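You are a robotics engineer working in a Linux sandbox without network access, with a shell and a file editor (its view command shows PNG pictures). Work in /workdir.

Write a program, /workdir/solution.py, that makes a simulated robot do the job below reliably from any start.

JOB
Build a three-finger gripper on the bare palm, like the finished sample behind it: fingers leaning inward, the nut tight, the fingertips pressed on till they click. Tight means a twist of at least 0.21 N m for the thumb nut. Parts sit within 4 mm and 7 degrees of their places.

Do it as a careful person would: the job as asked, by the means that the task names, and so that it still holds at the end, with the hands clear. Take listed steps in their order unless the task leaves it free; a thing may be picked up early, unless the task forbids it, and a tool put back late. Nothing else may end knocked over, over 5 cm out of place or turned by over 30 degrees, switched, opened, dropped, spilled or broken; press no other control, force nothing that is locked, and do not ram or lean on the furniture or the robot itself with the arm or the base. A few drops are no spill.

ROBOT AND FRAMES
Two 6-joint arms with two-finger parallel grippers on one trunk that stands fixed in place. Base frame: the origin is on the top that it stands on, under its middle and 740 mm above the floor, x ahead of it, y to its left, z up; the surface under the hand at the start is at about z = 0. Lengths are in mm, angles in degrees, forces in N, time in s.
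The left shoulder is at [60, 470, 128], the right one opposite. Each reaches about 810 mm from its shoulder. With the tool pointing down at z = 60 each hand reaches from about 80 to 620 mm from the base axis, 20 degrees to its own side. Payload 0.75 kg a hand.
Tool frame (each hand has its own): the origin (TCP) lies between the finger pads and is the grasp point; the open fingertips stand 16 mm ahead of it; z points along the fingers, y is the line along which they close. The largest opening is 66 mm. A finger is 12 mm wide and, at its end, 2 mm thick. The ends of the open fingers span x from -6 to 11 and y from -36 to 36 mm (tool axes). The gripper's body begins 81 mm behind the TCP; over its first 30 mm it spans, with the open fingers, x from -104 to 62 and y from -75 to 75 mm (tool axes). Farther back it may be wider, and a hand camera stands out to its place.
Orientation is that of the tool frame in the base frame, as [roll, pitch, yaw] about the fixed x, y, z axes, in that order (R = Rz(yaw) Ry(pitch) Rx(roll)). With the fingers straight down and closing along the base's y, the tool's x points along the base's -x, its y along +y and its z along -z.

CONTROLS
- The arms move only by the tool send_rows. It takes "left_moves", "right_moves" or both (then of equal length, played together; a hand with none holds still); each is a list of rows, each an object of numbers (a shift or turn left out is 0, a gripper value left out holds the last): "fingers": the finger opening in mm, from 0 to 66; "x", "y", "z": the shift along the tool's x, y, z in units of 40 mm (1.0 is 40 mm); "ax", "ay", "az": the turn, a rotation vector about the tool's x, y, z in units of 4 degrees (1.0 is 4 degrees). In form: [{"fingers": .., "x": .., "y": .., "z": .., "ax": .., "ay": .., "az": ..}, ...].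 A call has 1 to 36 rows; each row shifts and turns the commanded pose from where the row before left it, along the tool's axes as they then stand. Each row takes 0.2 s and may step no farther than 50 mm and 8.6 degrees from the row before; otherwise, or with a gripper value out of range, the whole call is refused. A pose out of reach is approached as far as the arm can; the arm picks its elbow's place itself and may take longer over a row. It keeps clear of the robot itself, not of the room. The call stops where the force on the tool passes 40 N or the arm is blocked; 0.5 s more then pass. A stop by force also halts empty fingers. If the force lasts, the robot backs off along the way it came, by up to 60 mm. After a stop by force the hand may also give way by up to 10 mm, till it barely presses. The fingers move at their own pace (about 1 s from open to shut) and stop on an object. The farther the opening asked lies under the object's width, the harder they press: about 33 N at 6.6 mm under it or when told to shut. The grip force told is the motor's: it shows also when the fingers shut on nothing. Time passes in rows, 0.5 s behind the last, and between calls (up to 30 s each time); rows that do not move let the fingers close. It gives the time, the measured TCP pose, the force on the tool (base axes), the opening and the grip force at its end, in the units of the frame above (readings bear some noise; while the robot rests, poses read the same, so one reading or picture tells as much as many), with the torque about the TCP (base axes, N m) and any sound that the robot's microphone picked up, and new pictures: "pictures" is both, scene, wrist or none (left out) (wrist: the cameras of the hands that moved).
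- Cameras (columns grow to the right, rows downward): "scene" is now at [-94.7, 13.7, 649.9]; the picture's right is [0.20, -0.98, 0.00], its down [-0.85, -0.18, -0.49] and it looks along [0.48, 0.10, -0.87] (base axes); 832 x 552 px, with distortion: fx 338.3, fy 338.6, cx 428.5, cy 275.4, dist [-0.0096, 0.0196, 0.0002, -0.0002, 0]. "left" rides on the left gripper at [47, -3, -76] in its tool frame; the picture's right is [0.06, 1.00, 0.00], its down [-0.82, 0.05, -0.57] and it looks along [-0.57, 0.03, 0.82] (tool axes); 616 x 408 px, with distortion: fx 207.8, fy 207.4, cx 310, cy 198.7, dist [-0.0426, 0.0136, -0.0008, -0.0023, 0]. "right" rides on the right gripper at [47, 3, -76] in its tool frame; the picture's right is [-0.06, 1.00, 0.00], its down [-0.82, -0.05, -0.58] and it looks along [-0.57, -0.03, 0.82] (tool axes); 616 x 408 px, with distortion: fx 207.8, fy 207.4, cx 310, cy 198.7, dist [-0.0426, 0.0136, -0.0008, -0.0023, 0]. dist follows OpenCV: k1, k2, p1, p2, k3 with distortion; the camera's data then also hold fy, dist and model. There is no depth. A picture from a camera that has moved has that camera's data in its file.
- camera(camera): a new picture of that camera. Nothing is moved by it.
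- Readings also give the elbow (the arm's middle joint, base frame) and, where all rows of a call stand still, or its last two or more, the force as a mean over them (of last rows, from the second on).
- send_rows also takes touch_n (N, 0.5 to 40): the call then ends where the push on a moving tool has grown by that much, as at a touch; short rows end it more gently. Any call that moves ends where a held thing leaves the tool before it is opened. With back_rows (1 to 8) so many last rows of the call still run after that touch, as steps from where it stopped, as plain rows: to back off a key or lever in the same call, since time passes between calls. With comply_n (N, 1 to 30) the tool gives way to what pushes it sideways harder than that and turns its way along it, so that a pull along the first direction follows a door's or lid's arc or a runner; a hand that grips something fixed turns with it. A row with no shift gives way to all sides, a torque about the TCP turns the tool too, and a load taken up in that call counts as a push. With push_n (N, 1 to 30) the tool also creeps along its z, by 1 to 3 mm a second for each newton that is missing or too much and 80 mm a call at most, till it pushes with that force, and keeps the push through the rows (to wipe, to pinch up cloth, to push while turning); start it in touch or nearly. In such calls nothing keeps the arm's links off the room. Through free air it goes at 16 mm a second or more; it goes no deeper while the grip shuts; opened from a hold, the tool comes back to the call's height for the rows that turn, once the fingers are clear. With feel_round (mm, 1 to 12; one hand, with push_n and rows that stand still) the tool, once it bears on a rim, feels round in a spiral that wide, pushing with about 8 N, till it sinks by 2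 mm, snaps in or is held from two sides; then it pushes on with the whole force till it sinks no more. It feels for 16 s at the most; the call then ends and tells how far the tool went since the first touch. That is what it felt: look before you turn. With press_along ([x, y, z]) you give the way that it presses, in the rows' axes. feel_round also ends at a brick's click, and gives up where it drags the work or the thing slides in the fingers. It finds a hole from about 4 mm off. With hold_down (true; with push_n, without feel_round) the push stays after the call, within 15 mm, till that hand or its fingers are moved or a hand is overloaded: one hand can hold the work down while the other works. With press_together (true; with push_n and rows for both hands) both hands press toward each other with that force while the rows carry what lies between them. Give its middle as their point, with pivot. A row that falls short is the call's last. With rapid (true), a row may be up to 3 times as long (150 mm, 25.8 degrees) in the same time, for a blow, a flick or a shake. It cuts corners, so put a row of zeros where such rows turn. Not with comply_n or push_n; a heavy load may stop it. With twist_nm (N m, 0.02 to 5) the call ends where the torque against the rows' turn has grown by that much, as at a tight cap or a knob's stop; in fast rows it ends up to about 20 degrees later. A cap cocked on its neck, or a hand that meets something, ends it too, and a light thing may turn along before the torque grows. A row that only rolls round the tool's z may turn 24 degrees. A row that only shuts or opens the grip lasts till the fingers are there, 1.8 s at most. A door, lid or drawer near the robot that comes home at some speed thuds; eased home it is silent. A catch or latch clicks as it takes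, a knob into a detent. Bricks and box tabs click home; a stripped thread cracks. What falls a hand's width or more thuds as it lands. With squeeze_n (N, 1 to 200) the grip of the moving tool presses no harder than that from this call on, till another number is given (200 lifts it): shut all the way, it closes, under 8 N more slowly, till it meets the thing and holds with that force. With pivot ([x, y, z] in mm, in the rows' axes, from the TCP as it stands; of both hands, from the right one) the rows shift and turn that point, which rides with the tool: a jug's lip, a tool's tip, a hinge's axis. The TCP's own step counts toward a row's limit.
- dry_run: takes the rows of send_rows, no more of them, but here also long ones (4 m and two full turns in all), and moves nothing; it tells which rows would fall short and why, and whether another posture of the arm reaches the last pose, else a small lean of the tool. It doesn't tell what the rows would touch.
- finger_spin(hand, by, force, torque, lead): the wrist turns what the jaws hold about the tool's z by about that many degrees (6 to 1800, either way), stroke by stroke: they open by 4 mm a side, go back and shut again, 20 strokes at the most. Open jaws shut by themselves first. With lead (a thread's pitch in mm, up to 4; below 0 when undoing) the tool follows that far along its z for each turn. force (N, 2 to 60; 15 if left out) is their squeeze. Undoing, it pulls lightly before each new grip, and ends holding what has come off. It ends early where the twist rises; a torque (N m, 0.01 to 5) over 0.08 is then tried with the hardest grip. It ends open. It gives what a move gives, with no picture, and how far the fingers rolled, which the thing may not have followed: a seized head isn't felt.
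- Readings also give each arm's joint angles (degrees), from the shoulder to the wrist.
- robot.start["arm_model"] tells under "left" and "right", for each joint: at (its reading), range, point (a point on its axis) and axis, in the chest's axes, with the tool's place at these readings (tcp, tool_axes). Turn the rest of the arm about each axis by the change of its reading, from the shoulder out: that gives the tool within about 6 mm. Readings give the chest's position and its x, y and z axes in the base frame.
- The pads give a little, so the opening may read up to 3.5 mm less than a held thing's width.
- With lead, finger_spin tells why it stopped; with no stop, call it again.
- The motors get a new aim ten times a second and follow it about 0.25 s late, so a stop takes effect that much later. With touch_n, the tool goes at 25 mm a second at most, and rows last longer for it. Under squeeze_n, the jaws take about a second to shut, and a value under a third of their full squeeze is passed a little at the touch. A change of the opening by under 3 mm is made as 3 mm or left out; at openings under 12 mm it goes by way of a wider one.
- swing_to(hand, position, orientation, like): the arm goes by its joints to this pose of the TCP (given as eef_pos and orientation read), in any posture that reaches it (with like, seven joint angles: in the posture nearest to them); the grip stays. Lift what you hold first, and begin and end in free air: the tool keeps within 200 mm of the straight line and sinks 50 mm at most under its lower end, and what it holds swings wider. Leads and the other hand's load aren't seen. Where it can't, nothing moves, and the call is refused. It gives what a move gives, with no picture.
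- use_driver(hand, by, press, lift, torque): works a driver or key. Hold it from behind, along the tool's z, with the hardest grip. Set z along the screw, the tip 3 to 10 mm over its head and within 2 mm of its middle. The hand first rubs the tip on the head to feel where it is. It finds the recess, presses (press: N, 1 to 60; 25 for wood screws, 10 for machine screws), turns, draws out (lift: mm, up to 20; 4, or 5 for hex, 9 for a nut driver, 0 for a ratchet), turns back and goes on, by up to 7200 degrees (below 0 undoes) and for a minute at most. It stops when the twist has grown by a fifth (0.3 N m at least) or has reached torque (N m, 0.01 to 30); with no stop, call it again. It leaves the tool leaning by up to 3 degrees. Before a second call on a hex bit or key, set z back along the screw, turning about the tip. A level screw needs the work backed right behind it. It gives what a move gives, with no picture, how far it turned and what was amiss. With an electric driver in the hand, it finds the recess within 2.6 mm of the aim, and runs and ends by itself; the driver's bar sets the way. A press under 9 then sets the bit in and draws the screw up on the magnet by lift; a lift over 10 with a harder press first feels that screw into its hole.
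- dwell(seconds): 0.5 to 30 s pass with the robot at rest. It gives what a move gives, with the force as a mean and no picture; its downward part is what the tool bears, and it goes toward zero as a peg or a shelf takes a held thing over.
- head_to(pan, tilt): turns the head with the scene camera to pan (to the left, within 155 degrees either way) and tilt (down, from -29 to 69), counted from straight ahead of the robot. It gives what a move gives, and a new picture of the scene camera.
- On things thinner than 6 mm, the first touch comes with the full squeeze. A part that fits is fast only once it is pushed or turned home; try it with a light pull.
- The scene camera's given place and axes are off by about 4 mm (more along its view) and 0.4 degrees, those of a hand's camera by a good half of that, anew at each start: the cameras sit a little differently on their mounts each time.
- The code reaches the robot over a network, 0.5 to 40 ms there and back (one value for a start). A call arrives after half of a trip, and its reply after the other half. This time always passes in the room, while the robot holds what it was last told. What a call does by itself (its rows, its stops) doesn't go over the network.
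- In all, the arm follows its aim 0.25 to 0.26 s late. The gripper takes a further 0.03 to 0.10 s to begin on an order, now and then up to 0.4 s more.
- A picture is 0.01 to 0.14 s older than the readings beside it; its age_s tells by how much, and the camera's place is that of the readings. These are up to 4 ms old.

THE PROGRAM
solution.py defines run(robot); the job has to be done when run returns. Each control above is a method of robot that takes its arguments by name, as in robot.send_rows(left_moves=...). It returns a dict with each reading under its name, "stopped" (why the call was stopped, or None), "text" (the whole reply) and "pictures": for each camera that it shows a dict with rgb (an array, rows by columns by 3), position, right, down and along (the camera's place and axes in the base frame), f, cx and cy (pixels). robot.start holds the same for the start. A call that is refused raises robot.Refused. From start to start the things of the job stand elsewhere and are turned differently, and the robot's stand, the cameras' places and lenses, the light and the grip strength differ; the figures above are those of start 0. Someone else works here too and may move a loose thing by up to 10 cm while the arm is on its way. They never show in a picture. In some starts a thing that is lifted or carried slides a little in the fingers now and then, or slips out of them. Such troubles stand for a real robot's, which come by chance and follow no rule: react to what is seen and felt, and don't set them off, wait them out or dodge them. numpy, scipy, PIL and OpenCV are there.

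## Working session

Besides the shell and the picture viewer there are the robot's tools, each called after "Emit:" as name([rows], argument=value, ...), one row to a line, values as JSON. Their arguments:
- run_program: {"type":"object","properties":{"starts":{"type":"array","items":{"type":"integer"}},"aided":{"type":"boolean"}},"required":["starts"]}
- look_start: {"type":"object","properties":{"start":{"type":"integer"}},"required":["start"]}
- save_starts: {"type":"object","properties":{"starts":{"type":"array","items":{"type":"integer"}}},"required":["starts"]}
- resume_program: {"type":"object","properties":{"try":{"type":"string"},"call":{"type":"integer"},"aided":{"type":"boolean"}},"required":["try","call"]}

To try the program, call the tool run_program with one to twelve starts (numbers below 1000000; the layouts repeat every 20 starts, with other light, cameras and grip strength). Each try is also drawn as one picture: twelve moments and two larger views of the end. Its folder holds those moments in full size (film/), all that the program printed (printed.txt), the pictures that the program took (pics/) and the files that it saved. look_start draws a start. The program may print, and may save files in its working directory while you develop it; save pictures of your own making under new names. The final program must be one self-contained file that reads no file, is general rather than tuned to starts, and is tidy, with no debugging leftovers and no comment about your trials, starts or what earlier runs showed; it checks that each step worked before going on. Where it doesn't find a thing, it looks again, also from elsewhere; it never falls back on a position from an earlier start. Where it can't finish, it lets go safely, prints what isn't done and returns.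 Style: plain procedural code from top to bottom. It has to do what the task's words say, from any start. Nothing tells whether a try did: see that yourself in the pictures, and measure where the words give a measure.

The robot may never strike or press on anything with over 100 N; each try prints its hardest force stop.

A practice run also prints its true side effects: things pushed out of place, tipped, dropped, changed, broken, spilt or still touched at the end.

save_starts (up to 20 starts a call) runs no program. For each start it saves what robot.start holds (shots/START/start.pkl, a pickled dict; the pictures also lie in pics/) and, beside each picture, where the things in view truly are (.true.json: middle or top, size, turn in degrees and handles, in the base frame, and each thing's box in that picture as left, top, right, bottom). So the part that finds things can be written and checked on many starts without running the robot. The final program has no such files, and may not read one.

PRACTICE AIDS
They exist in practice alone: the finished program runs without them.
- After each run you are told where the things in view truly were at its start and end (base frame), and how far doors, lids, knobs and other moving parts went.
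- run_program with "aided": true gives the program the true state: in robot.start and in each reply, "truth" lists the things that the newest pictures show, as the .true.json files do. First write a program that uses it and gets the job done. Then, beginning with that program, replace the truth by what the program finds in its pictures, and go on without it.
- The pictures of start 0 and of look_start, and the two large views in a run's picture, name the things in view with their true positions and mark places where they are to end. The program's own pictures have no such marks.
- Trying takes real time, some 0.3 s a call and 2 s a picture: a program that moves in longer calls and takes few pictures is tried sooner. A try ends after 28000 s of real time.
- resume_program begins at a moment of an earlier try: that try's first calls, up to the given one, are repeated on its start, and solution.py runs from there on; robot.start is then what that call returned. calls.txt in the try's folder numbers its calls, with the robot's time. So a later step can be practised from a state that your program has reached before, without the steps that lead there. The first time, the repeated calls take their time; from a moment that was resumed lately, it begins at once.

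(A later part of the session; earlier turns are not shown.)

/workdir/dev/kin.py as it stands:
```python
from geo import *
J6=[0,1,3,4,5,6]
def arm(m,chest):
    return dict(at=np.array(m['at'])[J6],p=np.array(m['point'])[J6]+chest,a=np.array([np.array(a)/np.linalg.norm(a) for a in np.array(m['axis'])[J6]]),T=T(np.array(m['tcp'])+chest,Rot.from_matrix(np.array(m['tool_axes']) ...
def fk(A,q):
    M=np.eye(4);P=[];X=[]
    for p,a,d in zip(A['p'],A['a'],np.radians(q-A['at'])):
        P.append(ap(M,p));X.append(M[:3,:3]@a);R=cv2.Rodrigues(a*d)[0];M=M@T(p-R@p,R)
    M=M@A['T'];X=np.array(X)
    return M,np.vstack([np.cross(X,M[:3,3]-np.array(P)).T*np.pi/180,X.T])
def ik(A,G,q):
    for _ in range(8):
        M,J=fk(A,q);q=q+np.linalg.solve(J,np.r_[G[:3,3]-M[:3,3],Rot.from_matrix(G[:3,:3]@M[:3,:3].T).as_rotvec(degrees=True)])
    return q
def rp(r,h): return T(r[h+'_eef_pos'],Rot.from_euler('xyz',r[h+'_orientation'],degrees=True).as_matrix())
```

```bash
cd /workdir; ls; ls src dev runs; cat src/a_base.py src/b_shapes.py src/c_arm.py
```

```text
__pycache__
dev
pics
runs
shots
solution.py
src
start0
dev:
cal1.pkl
cal1.py
cal2.py
fitgeo.py
g_fi.py
g_jaw.py
g_kn.py
g_palm.py
g_rd.py
geo.py
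kin.py
mk.sh
mkx.py
mont.py
mounts.pkl
x_servo.py
xhead.py

runs:
002_start6
003_start0
004_start0
005_start6
006_start14
006_start3
006_start4
007_start12

src:
a_base.py
b_shapes.py
c_arm.py
"""Builds the three-finger gripper on the bare palm: knuckles, clamp plate, nut, fingers, tips.

Lengths are in mm, angles in degrees, forces in N. A pose is a 4 x 4 matrix, in the base frame
unless its name says otherwise. A part's frame has its origin at the middle of its foot, z up and,
once it is mounted, x pointing away from the palm's stud.
"""
import itertools
from types import SimpleNamespace as Record

import cv2
import numpy as np
from numpy.linalg import inv, norm
from scipy.spatial import ConvexHull
from scipy.spatial.transform import Rotation


class Trouble(Exception):
    """A step did not work; the message says what was seen or felt."""


# ---------------------------------------------------------------- poses

def shift(x=0.0, y=0.0, z=0.0):
    pose = np.eye(4)
    pose[:3, 3] = x, y, z
    return pose


def turn(axis, degrees):
    i, j = {"x": (1, 2), "y": (2, 0), "z": (0, 1)}[axis]
    pose = np.eye(4)
    pose[i, i] = pose[j, j] = np.cos(np.radians(degrees))
    pose[j, i] = np.sin(np.radians(degrees))
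    pose[i, j] = -pose[j, i]
    return pose


def from_step(step):
    """The pose given by a shift and a rotation vector."""
    pose = shift(*step[:3])
    pose[:3, :3] = cv2.Rodrigues(np.radians(np.asarray(step[3:], float)))[0]
    return pose


def to_step(pose):
    return np.r_[pose[:3, 3], Rotation.from_matrix(pose[:3, :3]).as_rotvec(degrees=True)]


def place(pose, points):
    return np.asarray(points, float) @ pose[:3, :3].T + pose[:3, 3]


def angle_between(a, b):
    return np.degrees(np.arccos(np.clip(a @ b / (norm(a) * norm(b)), -1, 1)))


def heading(vector):
    return np.degrees(np.arctan2(vector[1], vector[0]))


# ---------------------------------------------------------------- shapes

def block(x0, x1, half_y, z0, z1):
    corners = ((x0, -half_y), (x1, -half_y), (x1, half_y), (x0, half_y))
    return np.array([[x, y, z] for z in (z0, z1) for x, y in corners], float)


def ring(radius, z, count=24, x=0.0):
    """Edge samples (point, direction) round a level circle."""
    a = np.linspace(0, 2 * np.pi, count, endpoint=False)
    return np.c_[x + radius * np.cos(a), radius * np.sin(a), np.full(count, z), -np.sin(a), np.cos(a), 0 * a]


def lathe(*profile, x=0.0):
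    """Corners of a convex round body with the profile (radius, z), ..."""
    return np.vstack([ring(radius, z, 20, x)[:, :3] for radius, z in profile])


def line(a, b, spacing=2.5):
    """Edge samples along a straight edge."""
    a, b = np.array(a, float), np.array(b, float)
    count = max(1, int(norm(b - a) / spacing))
    along = (np.arange(count)[:, None] + 1) / (count + 1)
    return np.c_[a + along * (b - a), np.tile((b - a) / norm(b - a), (count, 1))]


def outline(corners, spacing=2.5):
    return np.vstack([line(a, b, spacing) for a, b in zip(corners, np.roll(corners, -1, axis=0))])


def prism_edges(corners, spacing=2.5):
    low, high = np.split(corners, 2)
    return np.vstack([outline(low, spacing), outline(high, spacing)] + [line(a, b, spacing) for a, b in zip(low, high)])


def planes_of(corners):
    return np.unique(np.round(ConvexHull(corners).equations, 5), axis=0)


def make_shape(solids, edges=(), rounds=(), spacing=5.0):
    """A body made of convex solids. Rounds are cylinders (radius, z0, z1, x) whose flanks show as edges."""
    planes = [planes_of(solid) for solid in solids]
    skin = list(solids)
    for solid, sides in zip(solids, planes):
        axes = [np.linspace(a, b, int((b - a) / spacing) + 2) for a, b in zip(solid.min(0), solid.max(0))]
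        grid = np.stack(np.meshgrid(*axes), -1).reshape(-1, 3)
        depth = (grid @ sides[:, :3].T + sides[:, 3]).max(1)
        skin.append(grid[(depth < 0.01) & (depth > -0.8 * spacing)])
    corners = np.vstack(solids)
    middle = (corners.min(0) + corners.max(0)) / 2
    return Record(solids=solids, planes=planes, edges=np.vstack([np.zeros((0, 6)), *edges]), rounds=rounds,
                  skin=np.vstack(skin), corners=corners, middle=middle, radius=norm(corners - middle, axis=1).max())


PALM_TOP = 58.5
STUD_TOP = 96.0
PEG_X = -12.0


def palm_shape():
    half = [(19.2, 8.05), (35.3, 8.05), (35.3, 13.1), (61.7, 13.1)]
    pocket = [[x, -y, PALM_TOP] for x, y in half] + [[x, y, PALM_TOP] for x, y in half[::-1]]
    edges = [ring(69, PALM_TOP, 110), ring(69, PALM_TOP - 11.5, 40)]
    edges += [outline(place(turn("z", a), pocket), 3.2) for a in (0, 120, 240)]
    solids = [lathe((69, 38), (69, PALM_TOP)), lathe((52, 0), (52, 38)), lathe((4, PALM_TOP), (4, STUD_TOP))]
    return make_shape(solids, edges, [(4, PALM_TOP, STUD_TOP - 2, 0)], 7)


def knuckle_shape():
    body, toe = block(-12.1, 12.1, 12, 0, 37.8), block(-28.2, -11, 6.9, 0, 11.3)
    toe_edges = prism_edges(toe)
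    edges = [prism_edges(body), toe_edges[toe_edges[:, 0] < -13], outline(block(-7.9, 7.9, 6, 0, 37.8)[4:], 2)]
    return make_shape([body, toe], edges)


def finger_shape():
    def sides(z, inset=0.0):
        rise = max(0.0, z - 24.8) / 65.4
        return -12.2 - 7.0 * rise + inset, 12.0 - 17.6 * rise - inset

    def face(y, heights, inset=0.0):
        return [[sides(z, inset)[0], y, z] for z in heights] + [[sides(z, inset)[1], y, z] for z in heights[::-1]]

    half = 8.2
    tenon, foot = block(-6.8, 6.8, 4.8, 0, 19), block(*sides(18), half, 18, 24.8)
    blade = np.array(face(-half, (24.8, 90.2)) + face(half, (24.8, 90.2)))
    tenon_edges = prism_edges(tenon)
    edges = [tenon_edges[tenon_edges[:, 2] < 17], ring(4, 98, 12, PEG_X)]
    edges += [outline(np.array(face(y, (18, 24.8, 90.2))), 3) for y in (-half, half)]
    edges += [line([x, -half, z], [x, half, z]) for z in (18, 90.2) for x in sides(z)]
    edges += [outline(np.array(face(y, (z, z + 7.45), 2.75)), 4) for y in (-half, half) for z in 25.2 + 10.5 * np.arange(5)]
    return make_shape([tenon, foot, blade, lathe((4, 90), (4, 98), x=PEG_X)], edges, [(4, 90.2, 97, PEG_X)])


SHAPES = {
    "palm": palm_shape(),
    "knuckle": knuckle_shape(),
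    "finger": finger_shape(),
    "plate": make_shape([lathe((29, 0), (29, 5.4)), lathe((11.9, 5), (11.9, 22))],
                        [ring(29, 5.4, 60), ring(11.9, 22, 28), ring(11.9, 5.4, 28), ring(4.6, 22, 16)],
                        [(11.9, 5.4, 22, 0)]),
    "nut": make_shape([lathe((14.8, 5), (14.8, 15)), lathe((7.5, 0), (7.5, 6))],
                      [ring(14.8, 15, 40), ring(14.8, 5, 40), ring(4.9, 15, 16)], [(14.8, 5, 15, 0)]),
    "tip": make_shape([lathe((11, 0), (11, 20), (9, 25), (4, 27))], [ring(11, 0, 40)], [(11, 0, 20, 0)]),
    "holder": make_shape([block(-85, 85, 28, 0, 24)], [prism_edges(block(-85, 85, 28, 0, 24), 6)], spacing=8),
    "sample": make_shape([block(-80, 80, 80, 0, 45), lathe((72, 45), (72, 130), (52, 230))], spacing=15),
    "mast": make_shape([lathe((58, 0), (58, 14)), block(-36, 36, 36, 0, 70), block(-22, 22, 22, 0, 600)], spacing=12),
}

# One jaw, with y counted outward from its gripping face, and the rest of the hand.
JAW = np.array([[x, y, z] for z, xs, ys in ((16.5, (-1.6, 8.2), (0, 2.2)), (-14, (-12.5, 14.5), (1.5, 15)),
                                            (-44, (-25, 28), (4, 27)), (-81, (-24, 26), (6, 27)))
                for x in xs for y in ys], float)
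JAW_EDGES = np.vstack([line((8.2, 0, 16), (-1.6, 0, 16), 1.5), line((-2.5, 0.25, 13.5), (-19, 4.8, -32), 2),
                       line((8.5, 2.8, 14.5), (13.7, 13.8, -11.3), 2)])
HAND = [block(-30, 30, 78, -125, -81), block(-106, 0, 26, -135, -81), block(20, 64, 12, -95, -64),
        block(-35, 35, 35, -225, -110)]


# ---------------------------------------------------------------- arms

# Width of the band in which a joint's friction holds it against its motor, shoulder to wrist.
STICKY = np.array([0.22, 1.7, 0.85, 0.3, 0.45, 0.5])
DOWN = turn("y", 180)


def make_arm(robot, side):
    start = robot.start
    model = start["arm_model"][side]
    points = np.array(model["point"], float)
    shoulder, elbow, wrist = points[1], points[3], points[5]
    arm = Record(robot=robot, side=side, bias=np.zeros(6), slack=np.zeros(6), held=None,
                 shoulder=np.array(start["chest position"]) + shoulder @ np.array(start["chest axes"]),
                 lengths=(norm(elbow - shoulder), norm(wrist - elbow), norm(model["tcp"] - wrist)))
    take_readings(arm, start)
    arm.aim = arm.read
    real = [0, 1, 3, 4, 5, 6]
    zero = (arm.q - np.array(model["at"])[real]) * [0, 1, 1, 0, 1, 0]
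    arm.low, arm.high = np.array(model["range"], float)[real].T + zero
    arm.low[[2, 4]] = 12, 12
    arm.mount = inv(arm.read) @ camera_pose(start["pictures"][side])
    return arm


def links(arm, q):
    """Elbow, wrist and tool pose at the joint angles q."""
    elbow = shift(*arm.shoulder) @ turn("z", q[0]) @ turn("y", q[1]) @ shift(z=arm.lengths[0])
    wrist = elbow @ turn("y", q[2]) @ shift(z=arm.lengths[1])
    tool = wrist @ turn("z", q[3]) @ turn("y", q[4]) @ turn("z", q[5]) @ shift(z=arm.lengths[2])
    return elbow[:3, 3], wrist[:3, 3], tool


def joints(arm, tool):
    """Joint angles, elbow up, for a tool pose; the elbow is straight where that is too far off."""
    upper, fore, hand = arm.lengths
    reach = tool[:3, 3] - hand * tool[:3, 2] - arm.shoulder
    bend = np.arccos(np.clip((reach @ reach - upper ** 2 - fore ** 2) / (2 * upper * fore), -1, 1))
    lean = np.arctan2(norm(reach[:2]), reach[2]) - np.arctan2(fore * np.sin(bend), upper + fore * np.cos(bend))
    rest = (turn("z", heading(reach)) @ turn("y", np.degrees(lean + bend))).T @ tool
    pitch = np.arccos(np.clip(rest[2, 2], -1, 1))
    return np.r_[heading(reach), np.degrees([lean, bend]), heading(rest[:2, 2]), np.degrees(pitch),
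                 heading((-rest[2, 0], rest[2, 1]))]


def room_in_joints(arm, tool):
    """How far the nearest joint is from its end at that tool pose."""
    q = joints(arm, tool)
    return min((q - arm.low).min(), (arm.high - q).min())


def tool_pose(arm):
    """Where the tool truly is: the readings, corrected by the joints' calibration."""
    return links(arm, arm.q + arm.bias)[2]


def take_readings(arm, reply):
    arm.read = shift(*reply[arm.side + "_eef_pos"])
    arm.read[:3, :3] = Rotation.from_euler("xyz", reply[arm.side + "_orientation"], degrees=True).as_matrix()
    arm.q = joints(arm, arm.read)
    arm.opening = reply[arm.side + "_opening"]
    arm.force = np.array(reply[arm.side + "_contact_force"])
    return reply


def forget_aim(arm):
    """After a call that steered the arm itself, the command is known only to be near the tool."""
    arm.aim, arm.slack = arm.read, np.zeros(6)


def send(arm, aims, **options):
    """Commands the tool through these poses, one a row."""
    for first in range(0, len(aims), 36):
        rows, before, aimed = [], arm.q, joints(arm, arm.aim)
        for aim in aims[first:first + 36]:
            step = to_step(inv(arm.aim) @ aim) / [40, 40, 40, 4, 4, 4]
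            rows.append(dict(zip(("x", "y", "z", "ax", "ay", "az"), step.tolist())))
            arm.aim = aim
        reply = take_readings(arm, arm.robot.send_rows(**{arm.side + "_moves": rows}, **options))
        if reply["stopped"] or "out of reach" in reply["text"]:
            forget_aim(arm)
            raise Trouble(f"the {arm.side} arm stopped short: {reply['stopped'] or 'out of reach'}")
        arm.slack = np.clip(arm.slack + joints(arm, arm.aim) - aimed - (arm.q - before), -STICKY / 2, STICKY / 2)
    return reply


def move_joints(arm, goals, pace=30.0):
    """Moves through these true joint angles, taking up the friction where a joint turns back."""
    aimed, q, slack, aims = joints(arm, arm.aim), arm.q + arm.bias, arm.slack, []
    for goal in goals:
        change = goal - q
        wanted = slack + (np.sign(change) * STICKY / 2 - slack) * np.clip(abs(change) / (0.05 + 0.06 * STICKY), 0, 1) ** 2
        aimed = aimed + wanted - slack
        path = [links(arm, aimed + change * t)[2] for t in np.linspace(0, 1, 9)]
        steps = abs(np.array([to_step(inv(a) @ b) for a, b in zip(path, path[1:])]))
        count = int(8 * max(norm(steps[:, :3], axis=1).max() / pace, norm(steps[:, 3:], axis=1).max() / 5.5)) + 1
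        aims += [links(arm, aimed + change * (i + 1) / count)[2] for i in range(count)]
        aimed, q, slack = aimed + change, goal, wanted
    return send(arm, aims)


def move_straight(arm, goal, pace=15.0):
    now = tool_pose(arm)
    step = to_step(inv(now) @ goal)
    count = int(norm(step[:3]) / 25) + 1
    return move_joints(arm, [joints(arm, now @ from_step(step * (i + 1) / count)) for i in range(count)], pace)


def settle(arm, goal, across=0.4, along=1.5, tries=6):
    """Brings the tool to the goal, to within the given level and upright distances."""
    for _ in range(tries):
        move_straight(arm, goal)
        now = tool_pose(arm)
        miss = now[:3, 3] - goal[:3, 3]
        if norm(miss[:2]) < across and abs(miss[2]) < along and norm(to_step(inv(now) @ goal)[3:]) < 0.4 + across:
            return True
    return False


def set_jaws(arm, opening, **options):
    return take_readings(arm, arm.robot.send_rows(**{arm.side + "_moves": [{"fingers": float(opening)}]}, **options))


def camera_pose(picture):
    pose = shift(*picture["position"])
    pose[:3, :3] = Rotation.from_matrix(np.c_[picture["right"], picture["down"], picture["along"]]).as_matrix()
    return pose
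```

```bash
cd /workdir; cat dev/geo.py dev/cal1.py dev/x_servo.py dev/mk.sh; cat shots/0/pics/000_scene.true.json | head -c 5000
```

```text
import numpy as np, cv2, json
from scipy.spatial.transform import Rotation as Rot
from scipy.spatial import ConvexHull
from scipy.optimize import least_squares

def T(p=(0,0,0),R=np.eye(3)):
    M=np.eye(4);M[:3,:3]=R;M[:3,3]=p;return M
def rz(a): return Rot.from_euler('z',a,degrees=True).as_matrix()
def ex(v): return T(v[:3],Rot.from_rotvec(np.radians(v[3:])).as_matrix())
def lg(M): return np.r_[M[:3,3],np.degrees(Rot.from_matrix(M[:3,:3]).as_rotvec())]
inv=np.linalg.inv
def ap(M,P): return np.asarray(P,float)@M[:3,:3].T+M[:3,3]
def load(f):
    c=json.load(open(f[:-4]+'.json')); c['rgb']=cv2.imread(f)[...,::-1].copy()
    R=np.array([c['right'],c['down'],c['along']]).T
    c['T']=T(c['position'],Rot.from_matrix(R).as_matrix()); return c
def project(c,P):
    x=P[...,0]/P[...,2];y=P[...,1]/P[...,2];k1,k2,p1,p2,k3=c['dist'];r=x*x+y*y
    g=1+r*(k1+r*(k2+r*k3))
    return np.stack([c['f']*(x*g+2*p1*x*y+p2*(r+2*x*x))+c['cx'],c['fy']*(y*g+p1*(r+2*y*y)+2*p2*x*y)+c['cy']],-1)
def rays(c,uv):
    K=np.array([[c['f'],0,c['cx']],[0,c['fy'],c['cy']],[0,0,1]])
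    q=cv2.undistortPoints(np.asarray(uv,float).reshape(-1,1,2),K,np.array(c['dist'],float)).reshape(-1,2)
    return np.c_[q,np.ones(len(q))]
def onplane(c,M,uv,z):
    d=rays(c,uv)@M[:3,:3].T; return M[:3,3]+d*((z-M[2,3])/d[:,2])[:,None]
def solid(V): return np.unique(np.round(ConvexHull(V).equations,6),axis=0)
def hidden(P,eye,solids,eps=0.25):
    h=np.zeros(len(P),bool)
    for S in solids:
        a=P@S[:,:3].T+S[:,3]+eps; b=eye@S[:,:3].T+S[:,3]+eps
        with np.errstate(divide='ignore',invalid='ignore'): t=a/(a-b)
        lo=np.where((a>0)&(b<=0),t,0).max(1); hi=np.where((a<=0)&(b>0),t,1).min(1)
        h|=(lo<hi)&~((a>0)&(b>0)).any(1)
    return h
def box(x0,x1,y0,y1,z0,z1): return np.array([[x,y,z] for z in (z0,z1) for x,y in ((x0,y0),(x1,y0),(x1,y1),(x0,y1))],float)
def cyl(r,z0,z1,c=(0,0),r1=None):
    a=np.linspace(0,2*np.pi,24,endpoint=False)
    return np.array([[c[0]+q*np.cos(t),c[1]+q*np.sin(t),z] for q,z in ((r,z0),(r if r1 is None else r1,z1)) for t in a])
def seg(a,b,n):
    t=np.linspace(0.12,0.88,n)[:,None];a=np.array(a,float);b=np.array(b,float)
    return np.c_[a+t*(b-a),np.tile((b-a)/np.linalg.norm(b-a),(n,1))]
def loop(V,n): return np.vstack([seg(V[i],V[(i+1)%len(V)],n) for i in range(len(V))])
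def boxedges(V,n,top=True,bottom=True):
    E=[seg(V[i],V[i+4],n) for i in range(4)]
    if top:E.append(loop(V[4:],n))
    if bottom:E.append(loop(V[:4],n))
    return np.vstack(E)
def circ(r,z,n,c=(0,0)):
    a=np.linspace(0,2*np.pi,n,endpoint=False)
    return np.c_[c[0]+r*np.cos(a),c[1]+r*np.sin(a),np.full(n,z),-np.sin(a),np.cos(a),np.zeros(n)]
def sil(r,z0,z1,n,eye,c=(0,0)):
    d=eye[:2]-c;a=np.arctan2(d[1],d[0]);b=np.arccos(min(1,r/np.linalg.norm(d)))
    return np.vstack([seg([c[0]+r*np.cos(t),c[1]+r*np.sin(t),z0],[c[0]+r*np.cos(t),c[1]+r*np.sin(t),z1],n) for t in (a-b,a+b)])
def uvn(c,M,E):
    P=ap(M,E[:,:3]);u=project(c,P);t=project(c,P+0.1*E[:,3:6]@M[:3,:3].T)-u
    t/=np.linalg.norm(t,axis=1)[:,None]+1e-12
    return u,np.c_[-t[:,1],t[:,0]]
def search(c,u,n,L):
    im=c.setdefault('fl',c['rgb'].astype(np.float32))
    s=np.arange(-L-1,L+1.01,0.25);t=np.c_[n[:,1],-n[:,0]]
    pr=0
    for k in (-1,0,1):
        q=(u[:,None]+s[None,:,None]*n[:,None]+k*t[:,None]).astype(np.float32)
        pr=pr+cv2.remap(im,q[...,0],q[...,1],cv2.INTER_CUBIC,borderMode=cv2.BORDER_REPLICATE)/3
    g=np.linalg.norm(pr[:,6:]-pr[:,:-6],axis=2);s=s[3:-3]
    pk=np.zeros_like(g,bool);pk[:,1:-1]=(g[:,1:-1]>g[:,:-2])&(g[:,1:-1]>=g[:,2:])
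    sc=np.where(pk,np.minimum(g,40)*np.exp(-0.5*(s/L)**2*2),0);i=np.clip(sc.argmax(1),1,len(s)-2);r=np.arange(len(u))
    a,b,d=g[r,i-1],g[r,i],g[r,i+1]
    off=s[i]+0.25*np.clip(0.5*(a-d)/(a-2*b+d-1e-9),-1,1)
    return off,np.where(sc.max(1)>0,b,0)
def show(c,items,scale=5,pad=15,gamma=0.7):
    U=np.vstack([u for u,_ in items]);x0,y0=np.maximum(U.min(0)-pad,0).astype(int);x1,y1=(U.max(0)+pad).astype(int)
    im=c['rgb'][y0:y1,x0:x1,::-1];im=(255*(im/255.)**gamma).astype(np.uint8)
    im=cv2.resize(im,None,fx=scale,fy=scale,interpolation=cv2.INTER_CUBIC)
    for u,col in items:
        for p in u: cv2.circle(im,tuple(np.round(((p-[x0,y0]+0.5)*scale-0.5)*8).astype(int)),8,col,-1,cv2.LINE_AA,3)
    return im
from fitgeo import *
from kin import *
import pickle
np.set_printoptions(suppress=True,precision=2,linewidth=200)
def palm_edges():
    z=58.5;E=[circ(69,z,90)]
    p=dict(x0=19.2,x1=35.3,x2=61.7,w0=8.04,w1=13.09)
    for a in (90,210,330):
        V=np.array([[p['x0'],-p['w0'],z],[p['x1'],-p['w0'],z],[p['x1'],-p['w1'],z],[p['x2'],-p['w1'],z],[p['x2'],p['w1'],z],[p['x1'],p['w1'],z],[p['x1'],p['w0'],z],[p['x0'],p['w0'],z]])@rz(a).T
        E+=[seg(V[i],V[(i+1)%8],n) for i,n in enumerate((5,1,8,8,8,1,5,5))]
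    return np.vstack(E)
PE=palm_edges();PS=[solid(cyl(69,36,58.5)),solid(cyl(4,58,96))]
model=lambda par,eye:(np.vstack([PE,sil(4,58.5,76,5,eye),circ(69,47,40)]),PS)
def fit(c,M,Ls=(10,7,5,3,2,1.5,1.5)):
    for L in Ls:
        E,S=model(0,inv(M)[:3,3]);E=E[visible(c,M,E,S)];u,n=uvn(c,M,E);o,g=search(c,u,n,L);k=g>8;E,q,n=E[k],(u+o[:,None]*n)[k],n[k]
        for _ in range(3):
            f=lambda v:((project(c,ap(M@ex(v),E[:,:3]))-q)*n).sum(1);r=f(np.zeros(6));J=np.array([f(v)-r for v in np.eye(6)*.01]).T*100
            W=1/(1+(r/max(.3,L/5))**2);M=M@ex(-np.linalg.solve(J.T@(J*W[:,None])+np.eye(6)*.01,J.T@(W*r)))
    return M,np.mean(abs(r)<.5),len(r),J.T@(J*W[:,None])
if __name__=='__main__':
  out={}
  for s in (4,14,3):
    L=pickle.load(open(f'../runs/006_start{s}/log.pkl','rb'));st=L[0]['r']
    for h in ('right','left'):
        rows=[]
        for a,b in zip(L,L[1:]):
            if b['tag']=='shot' and a['tag'] in('big','small') and b['h']==h:
                t=[t for t in b['r']['truth'] if t['name']=='gripper palm']
                if not t: continue
                Pm=T(t[0]['centre'][:2]+[0],rz(t[0]['yaw']));t0=[t for t in st['truth'] if t['name']=='gripper palm'][0]
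                if t0['centre']!=t[0]['centre']: continue
                c=b['r']['pictures'][h];c['side']=h;c['T']=T(c['position'],Rot.from_matrix(np.c_[c['right'],c['down'],c['along']]).as_matrix())
                try: M,q,n,H=fit(c,coarse(c,inv(c['T'])@Pm,model,0,24))
                except Exception as e: continue
                if q>.7 and n>90: rows.append(dict(M=M,H=H,Pm=Pm,cam=c['T'],r={k:v for k,v in a['r'].items() if k.startswith(h+'_')},cmd=a['cmd'],tag=a['tag']))
        out[s,h]=(arm(st['arm_model'][h],np.array(st['chest position'])),rows);print(s,h,len(rows))
  pickle.dump(out,open('cal1.pkl','wb'))
def run(robot):
    import pickle
    np.set_printoptions(suppress=True,precision=2,linewidth=200)
    out=open('out.txt','w')
    def P(*a): print(*a,file=out,flush=True)
    arms={s:make_arm(robot,s) for s in ('left','right')}
    for s,a in arms.items():
        P(a.shoulder,a.lengths,a.low,a.high,a.q)
        y=a.shoulder[1]
        move_joints(a,[joints(a,shift(310,y,280)@DOWN)])
    r=robot.head_to(pan=0,tilt=64); P(r.keys())
    rng=np.random.default_rng(0)
    for s,a in arms.items():
        sg=np.sign(a.shoulder[1])
        for k in range(5):
            G=shift(rng.uniform(180,330),sg*rng.uniform(0,120),rng.uniform(150,180))@turn('z',rng.uniform(-60,60)-sg*50)@DOWN
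            move_joints(a,[joints(a,shift(z=30)@G)])
            e=[tool_pose(a)[:3,3]-G[:3,3]-[0,0,30]]
            for i in range(4):
                move_straight(a,G); e.append(tool_pose(a)[:3,3]-G[:3,3])
            P(s,'servo',*np.round(e,1),to_step(inv(G)@tool_pose(a))[3:])
            e=[]
            for dz in (6,11,15,19,23):
                move_straight(a,shift(z=-dz)@G); e.append(tool_pose(a)[:3,3]-G[:3,3]+[0,0,dz])
            take_readings(a,robot.dwell(seconds=2)); e.append(tool_pose(a)[:3,3]-G[:3,3]+[0,0,dz])
            P(s,'  desc',*np.round(e,1))
        move_joints(a,[joints(a,shift(310,a.shoulder[1],280)@DOWN)])
    a=arms['left']
    r=robot.send_rows(left_moves=[{}],pictures='wrist'); P(r['pictures'].keys(),r['clock'])
    set_jaws(a,0); set_jaws(a,0)
    G=shift(60,130,25)@turn('z',-90)@DOWN
    G=shift(330,30,28)@turn('z',-60)@DOWN
    move_joints(a,[joints(a,shift(z=150)@G)]); settle(a,G)
    log=[]
    for i in range(16):
        send(a,[shift(z=-5)@a.aim]); r=take_readings(a,robot.dwell(seconds=0.6))
        P('press',a.aim[:3,3],a.read[:3,3],a.force,r['left_moment'],joints(a,a.aim)-a.q)
        log.append((a.aim,a.read,a.force,r['left_moment']))
        if a.force[2]>28: break
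    move_straight(a,shift(z=60)@G); settle(a,G); 
    for n in (8,24):
        r=take_readings(a,robot.send_rows(left_moves=[{}]*15,push_n=n)); P(n,a.read[:3,3],a.force,r['stopped'],[l for l in r['text'].split('\n') if not l.startswith(('left_','right_','chest','head'))])
        r=take_readings(a,robot.dwell(seconds=1)); P(a.read[:3,3],a.force)
    forget_aim(a)
    for i in range(5):
        send(a,[shift(z=10)@a.aim]); P(a.aim[:3,3],a.read[:3,3],a.force)
    move_straight(a,shift(z=150)@G)
    pickle.dump((log,a.shoulder,a.lengths),open('log.pkl','wb'))
#!/bin/bash
# usage: mk.sh experiment.py  (core sources + experiment -> solution.py)
cd /workdir; cat src/[a-y]_*.py "$@" > solution.py; python3 -m py_compile solution.py && wc -l solution.py
{"time_s": 0.0, "things": [{"name": "gripper palm", "centre": [280.0, -63.0, 48.0], "size": [138.0, 138.0, 96.0], "yaw": -68.0, "tilt": 0, "foot_top_z": [0.0, 96.0], "box": [466, 244, 534, 306]}, {"name": "clamp plate", "centre": [207.0, 264.0, 11.0], "size": [58.0, 58.0, 22.0], "yaw": 74.0, "tilt": 0, "foot_top_z": [0.0, 22.0], "box": [328, 274, 356, 298]}, {"name": "knuckle", "centre": [124.0, 85.0, 19.0], "size": [40.0, 24.0, 38.0], "yaw": -113.0, "tilt": 0, "foot_top_z": [0.0, 38.0], "box": [403, 326, 425, 348]}, {"name": "gripper finger", "centre": [452.0, -229.0, 55.0], "size": [31.0, 18.0, 98.0], "yaw": -67.0, "tilt": 0, "foot_top_z": [6.0, 104.0], "box": [572, 205, 590, 233]}, {"name": "knuckle", "centre": [424.0, -93.0, 19.0], "size": [40.0, 24.0, 38.0], "yaw": -142.0, "tilt": 0, "foot_top_z": [0.0, 38.0], "box": [508, 222, 527, 242]}, {"name": "gripper finger", "centre": [474.0, -280.0, 55.0], "size": [31.0, 18.0, 98.0], "yaw": -67.0, "tilt": 0, "foot_top_z": [6.0, 104.0], "box": [593, 201, 614, 229]}, {"name": "knuckle",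 "centre": [437.0, 77.0, 19.0], "size": [40.0, 24.0, 38.0], "yaw": -81.0, "tilt": 0, "foot_top_z": [0.0, 38.0], "box": [437, 205, 454, 223]}, {"name": "gripper finger", "centre": [496.0, -330.0, 55.0], "size": [31.0, 18.0, 98.0], "yaw": -67.0, "tilt": 0, "foot_top_z": [6.0, 104.0], "box": [615, 198, 637, 225]}, {"name": "thumb nut", "centre": [348.0, 185.0, 8.0], "size": [30.0, 30.0, 15.0], "yaw": -125.0, "tilt": 0, "foot_top_z": [0.0, 15.0], "box": [387, 232, 400, 245]}, {"name": "rubber fingertip", "centre": [330.0, -201.0, 14.0], "size": [22.0, 22.0, 27.0], "yaw": -76.0, "tilt": 0, "foot_top_z": [0.0, 27.0], "box": [555, 267, 568, 281]}, {"name": "rubber fingertip", "centre": [319.0, -298.0, 14.0], "size": [22.0, 22.0, 27.0], "yaw": 113.0, "tilt": 0, "foot_top_z": [0.0, 27.0], "box": [600, 279, 615, 293]}, {"name": "rubber fingertip", "centre": [190.0, -228.0, 14.0], "size": [22.0, 22.0, 27.0], "yaw": -124.0, "tilt": 0, "foot_top_z": [0.0, 27.0], "box": [568, 330, 583, 343]}, {"name": "finger holder", "centre": [475.0, -283.0, 12.0], "size": [170.0, 56.0, 24.0], "yaw": -67.0, "tilt": 0, "foot_top_z": [0.0, 24.0], "box": [558, 212, 639, 246]}]}
```

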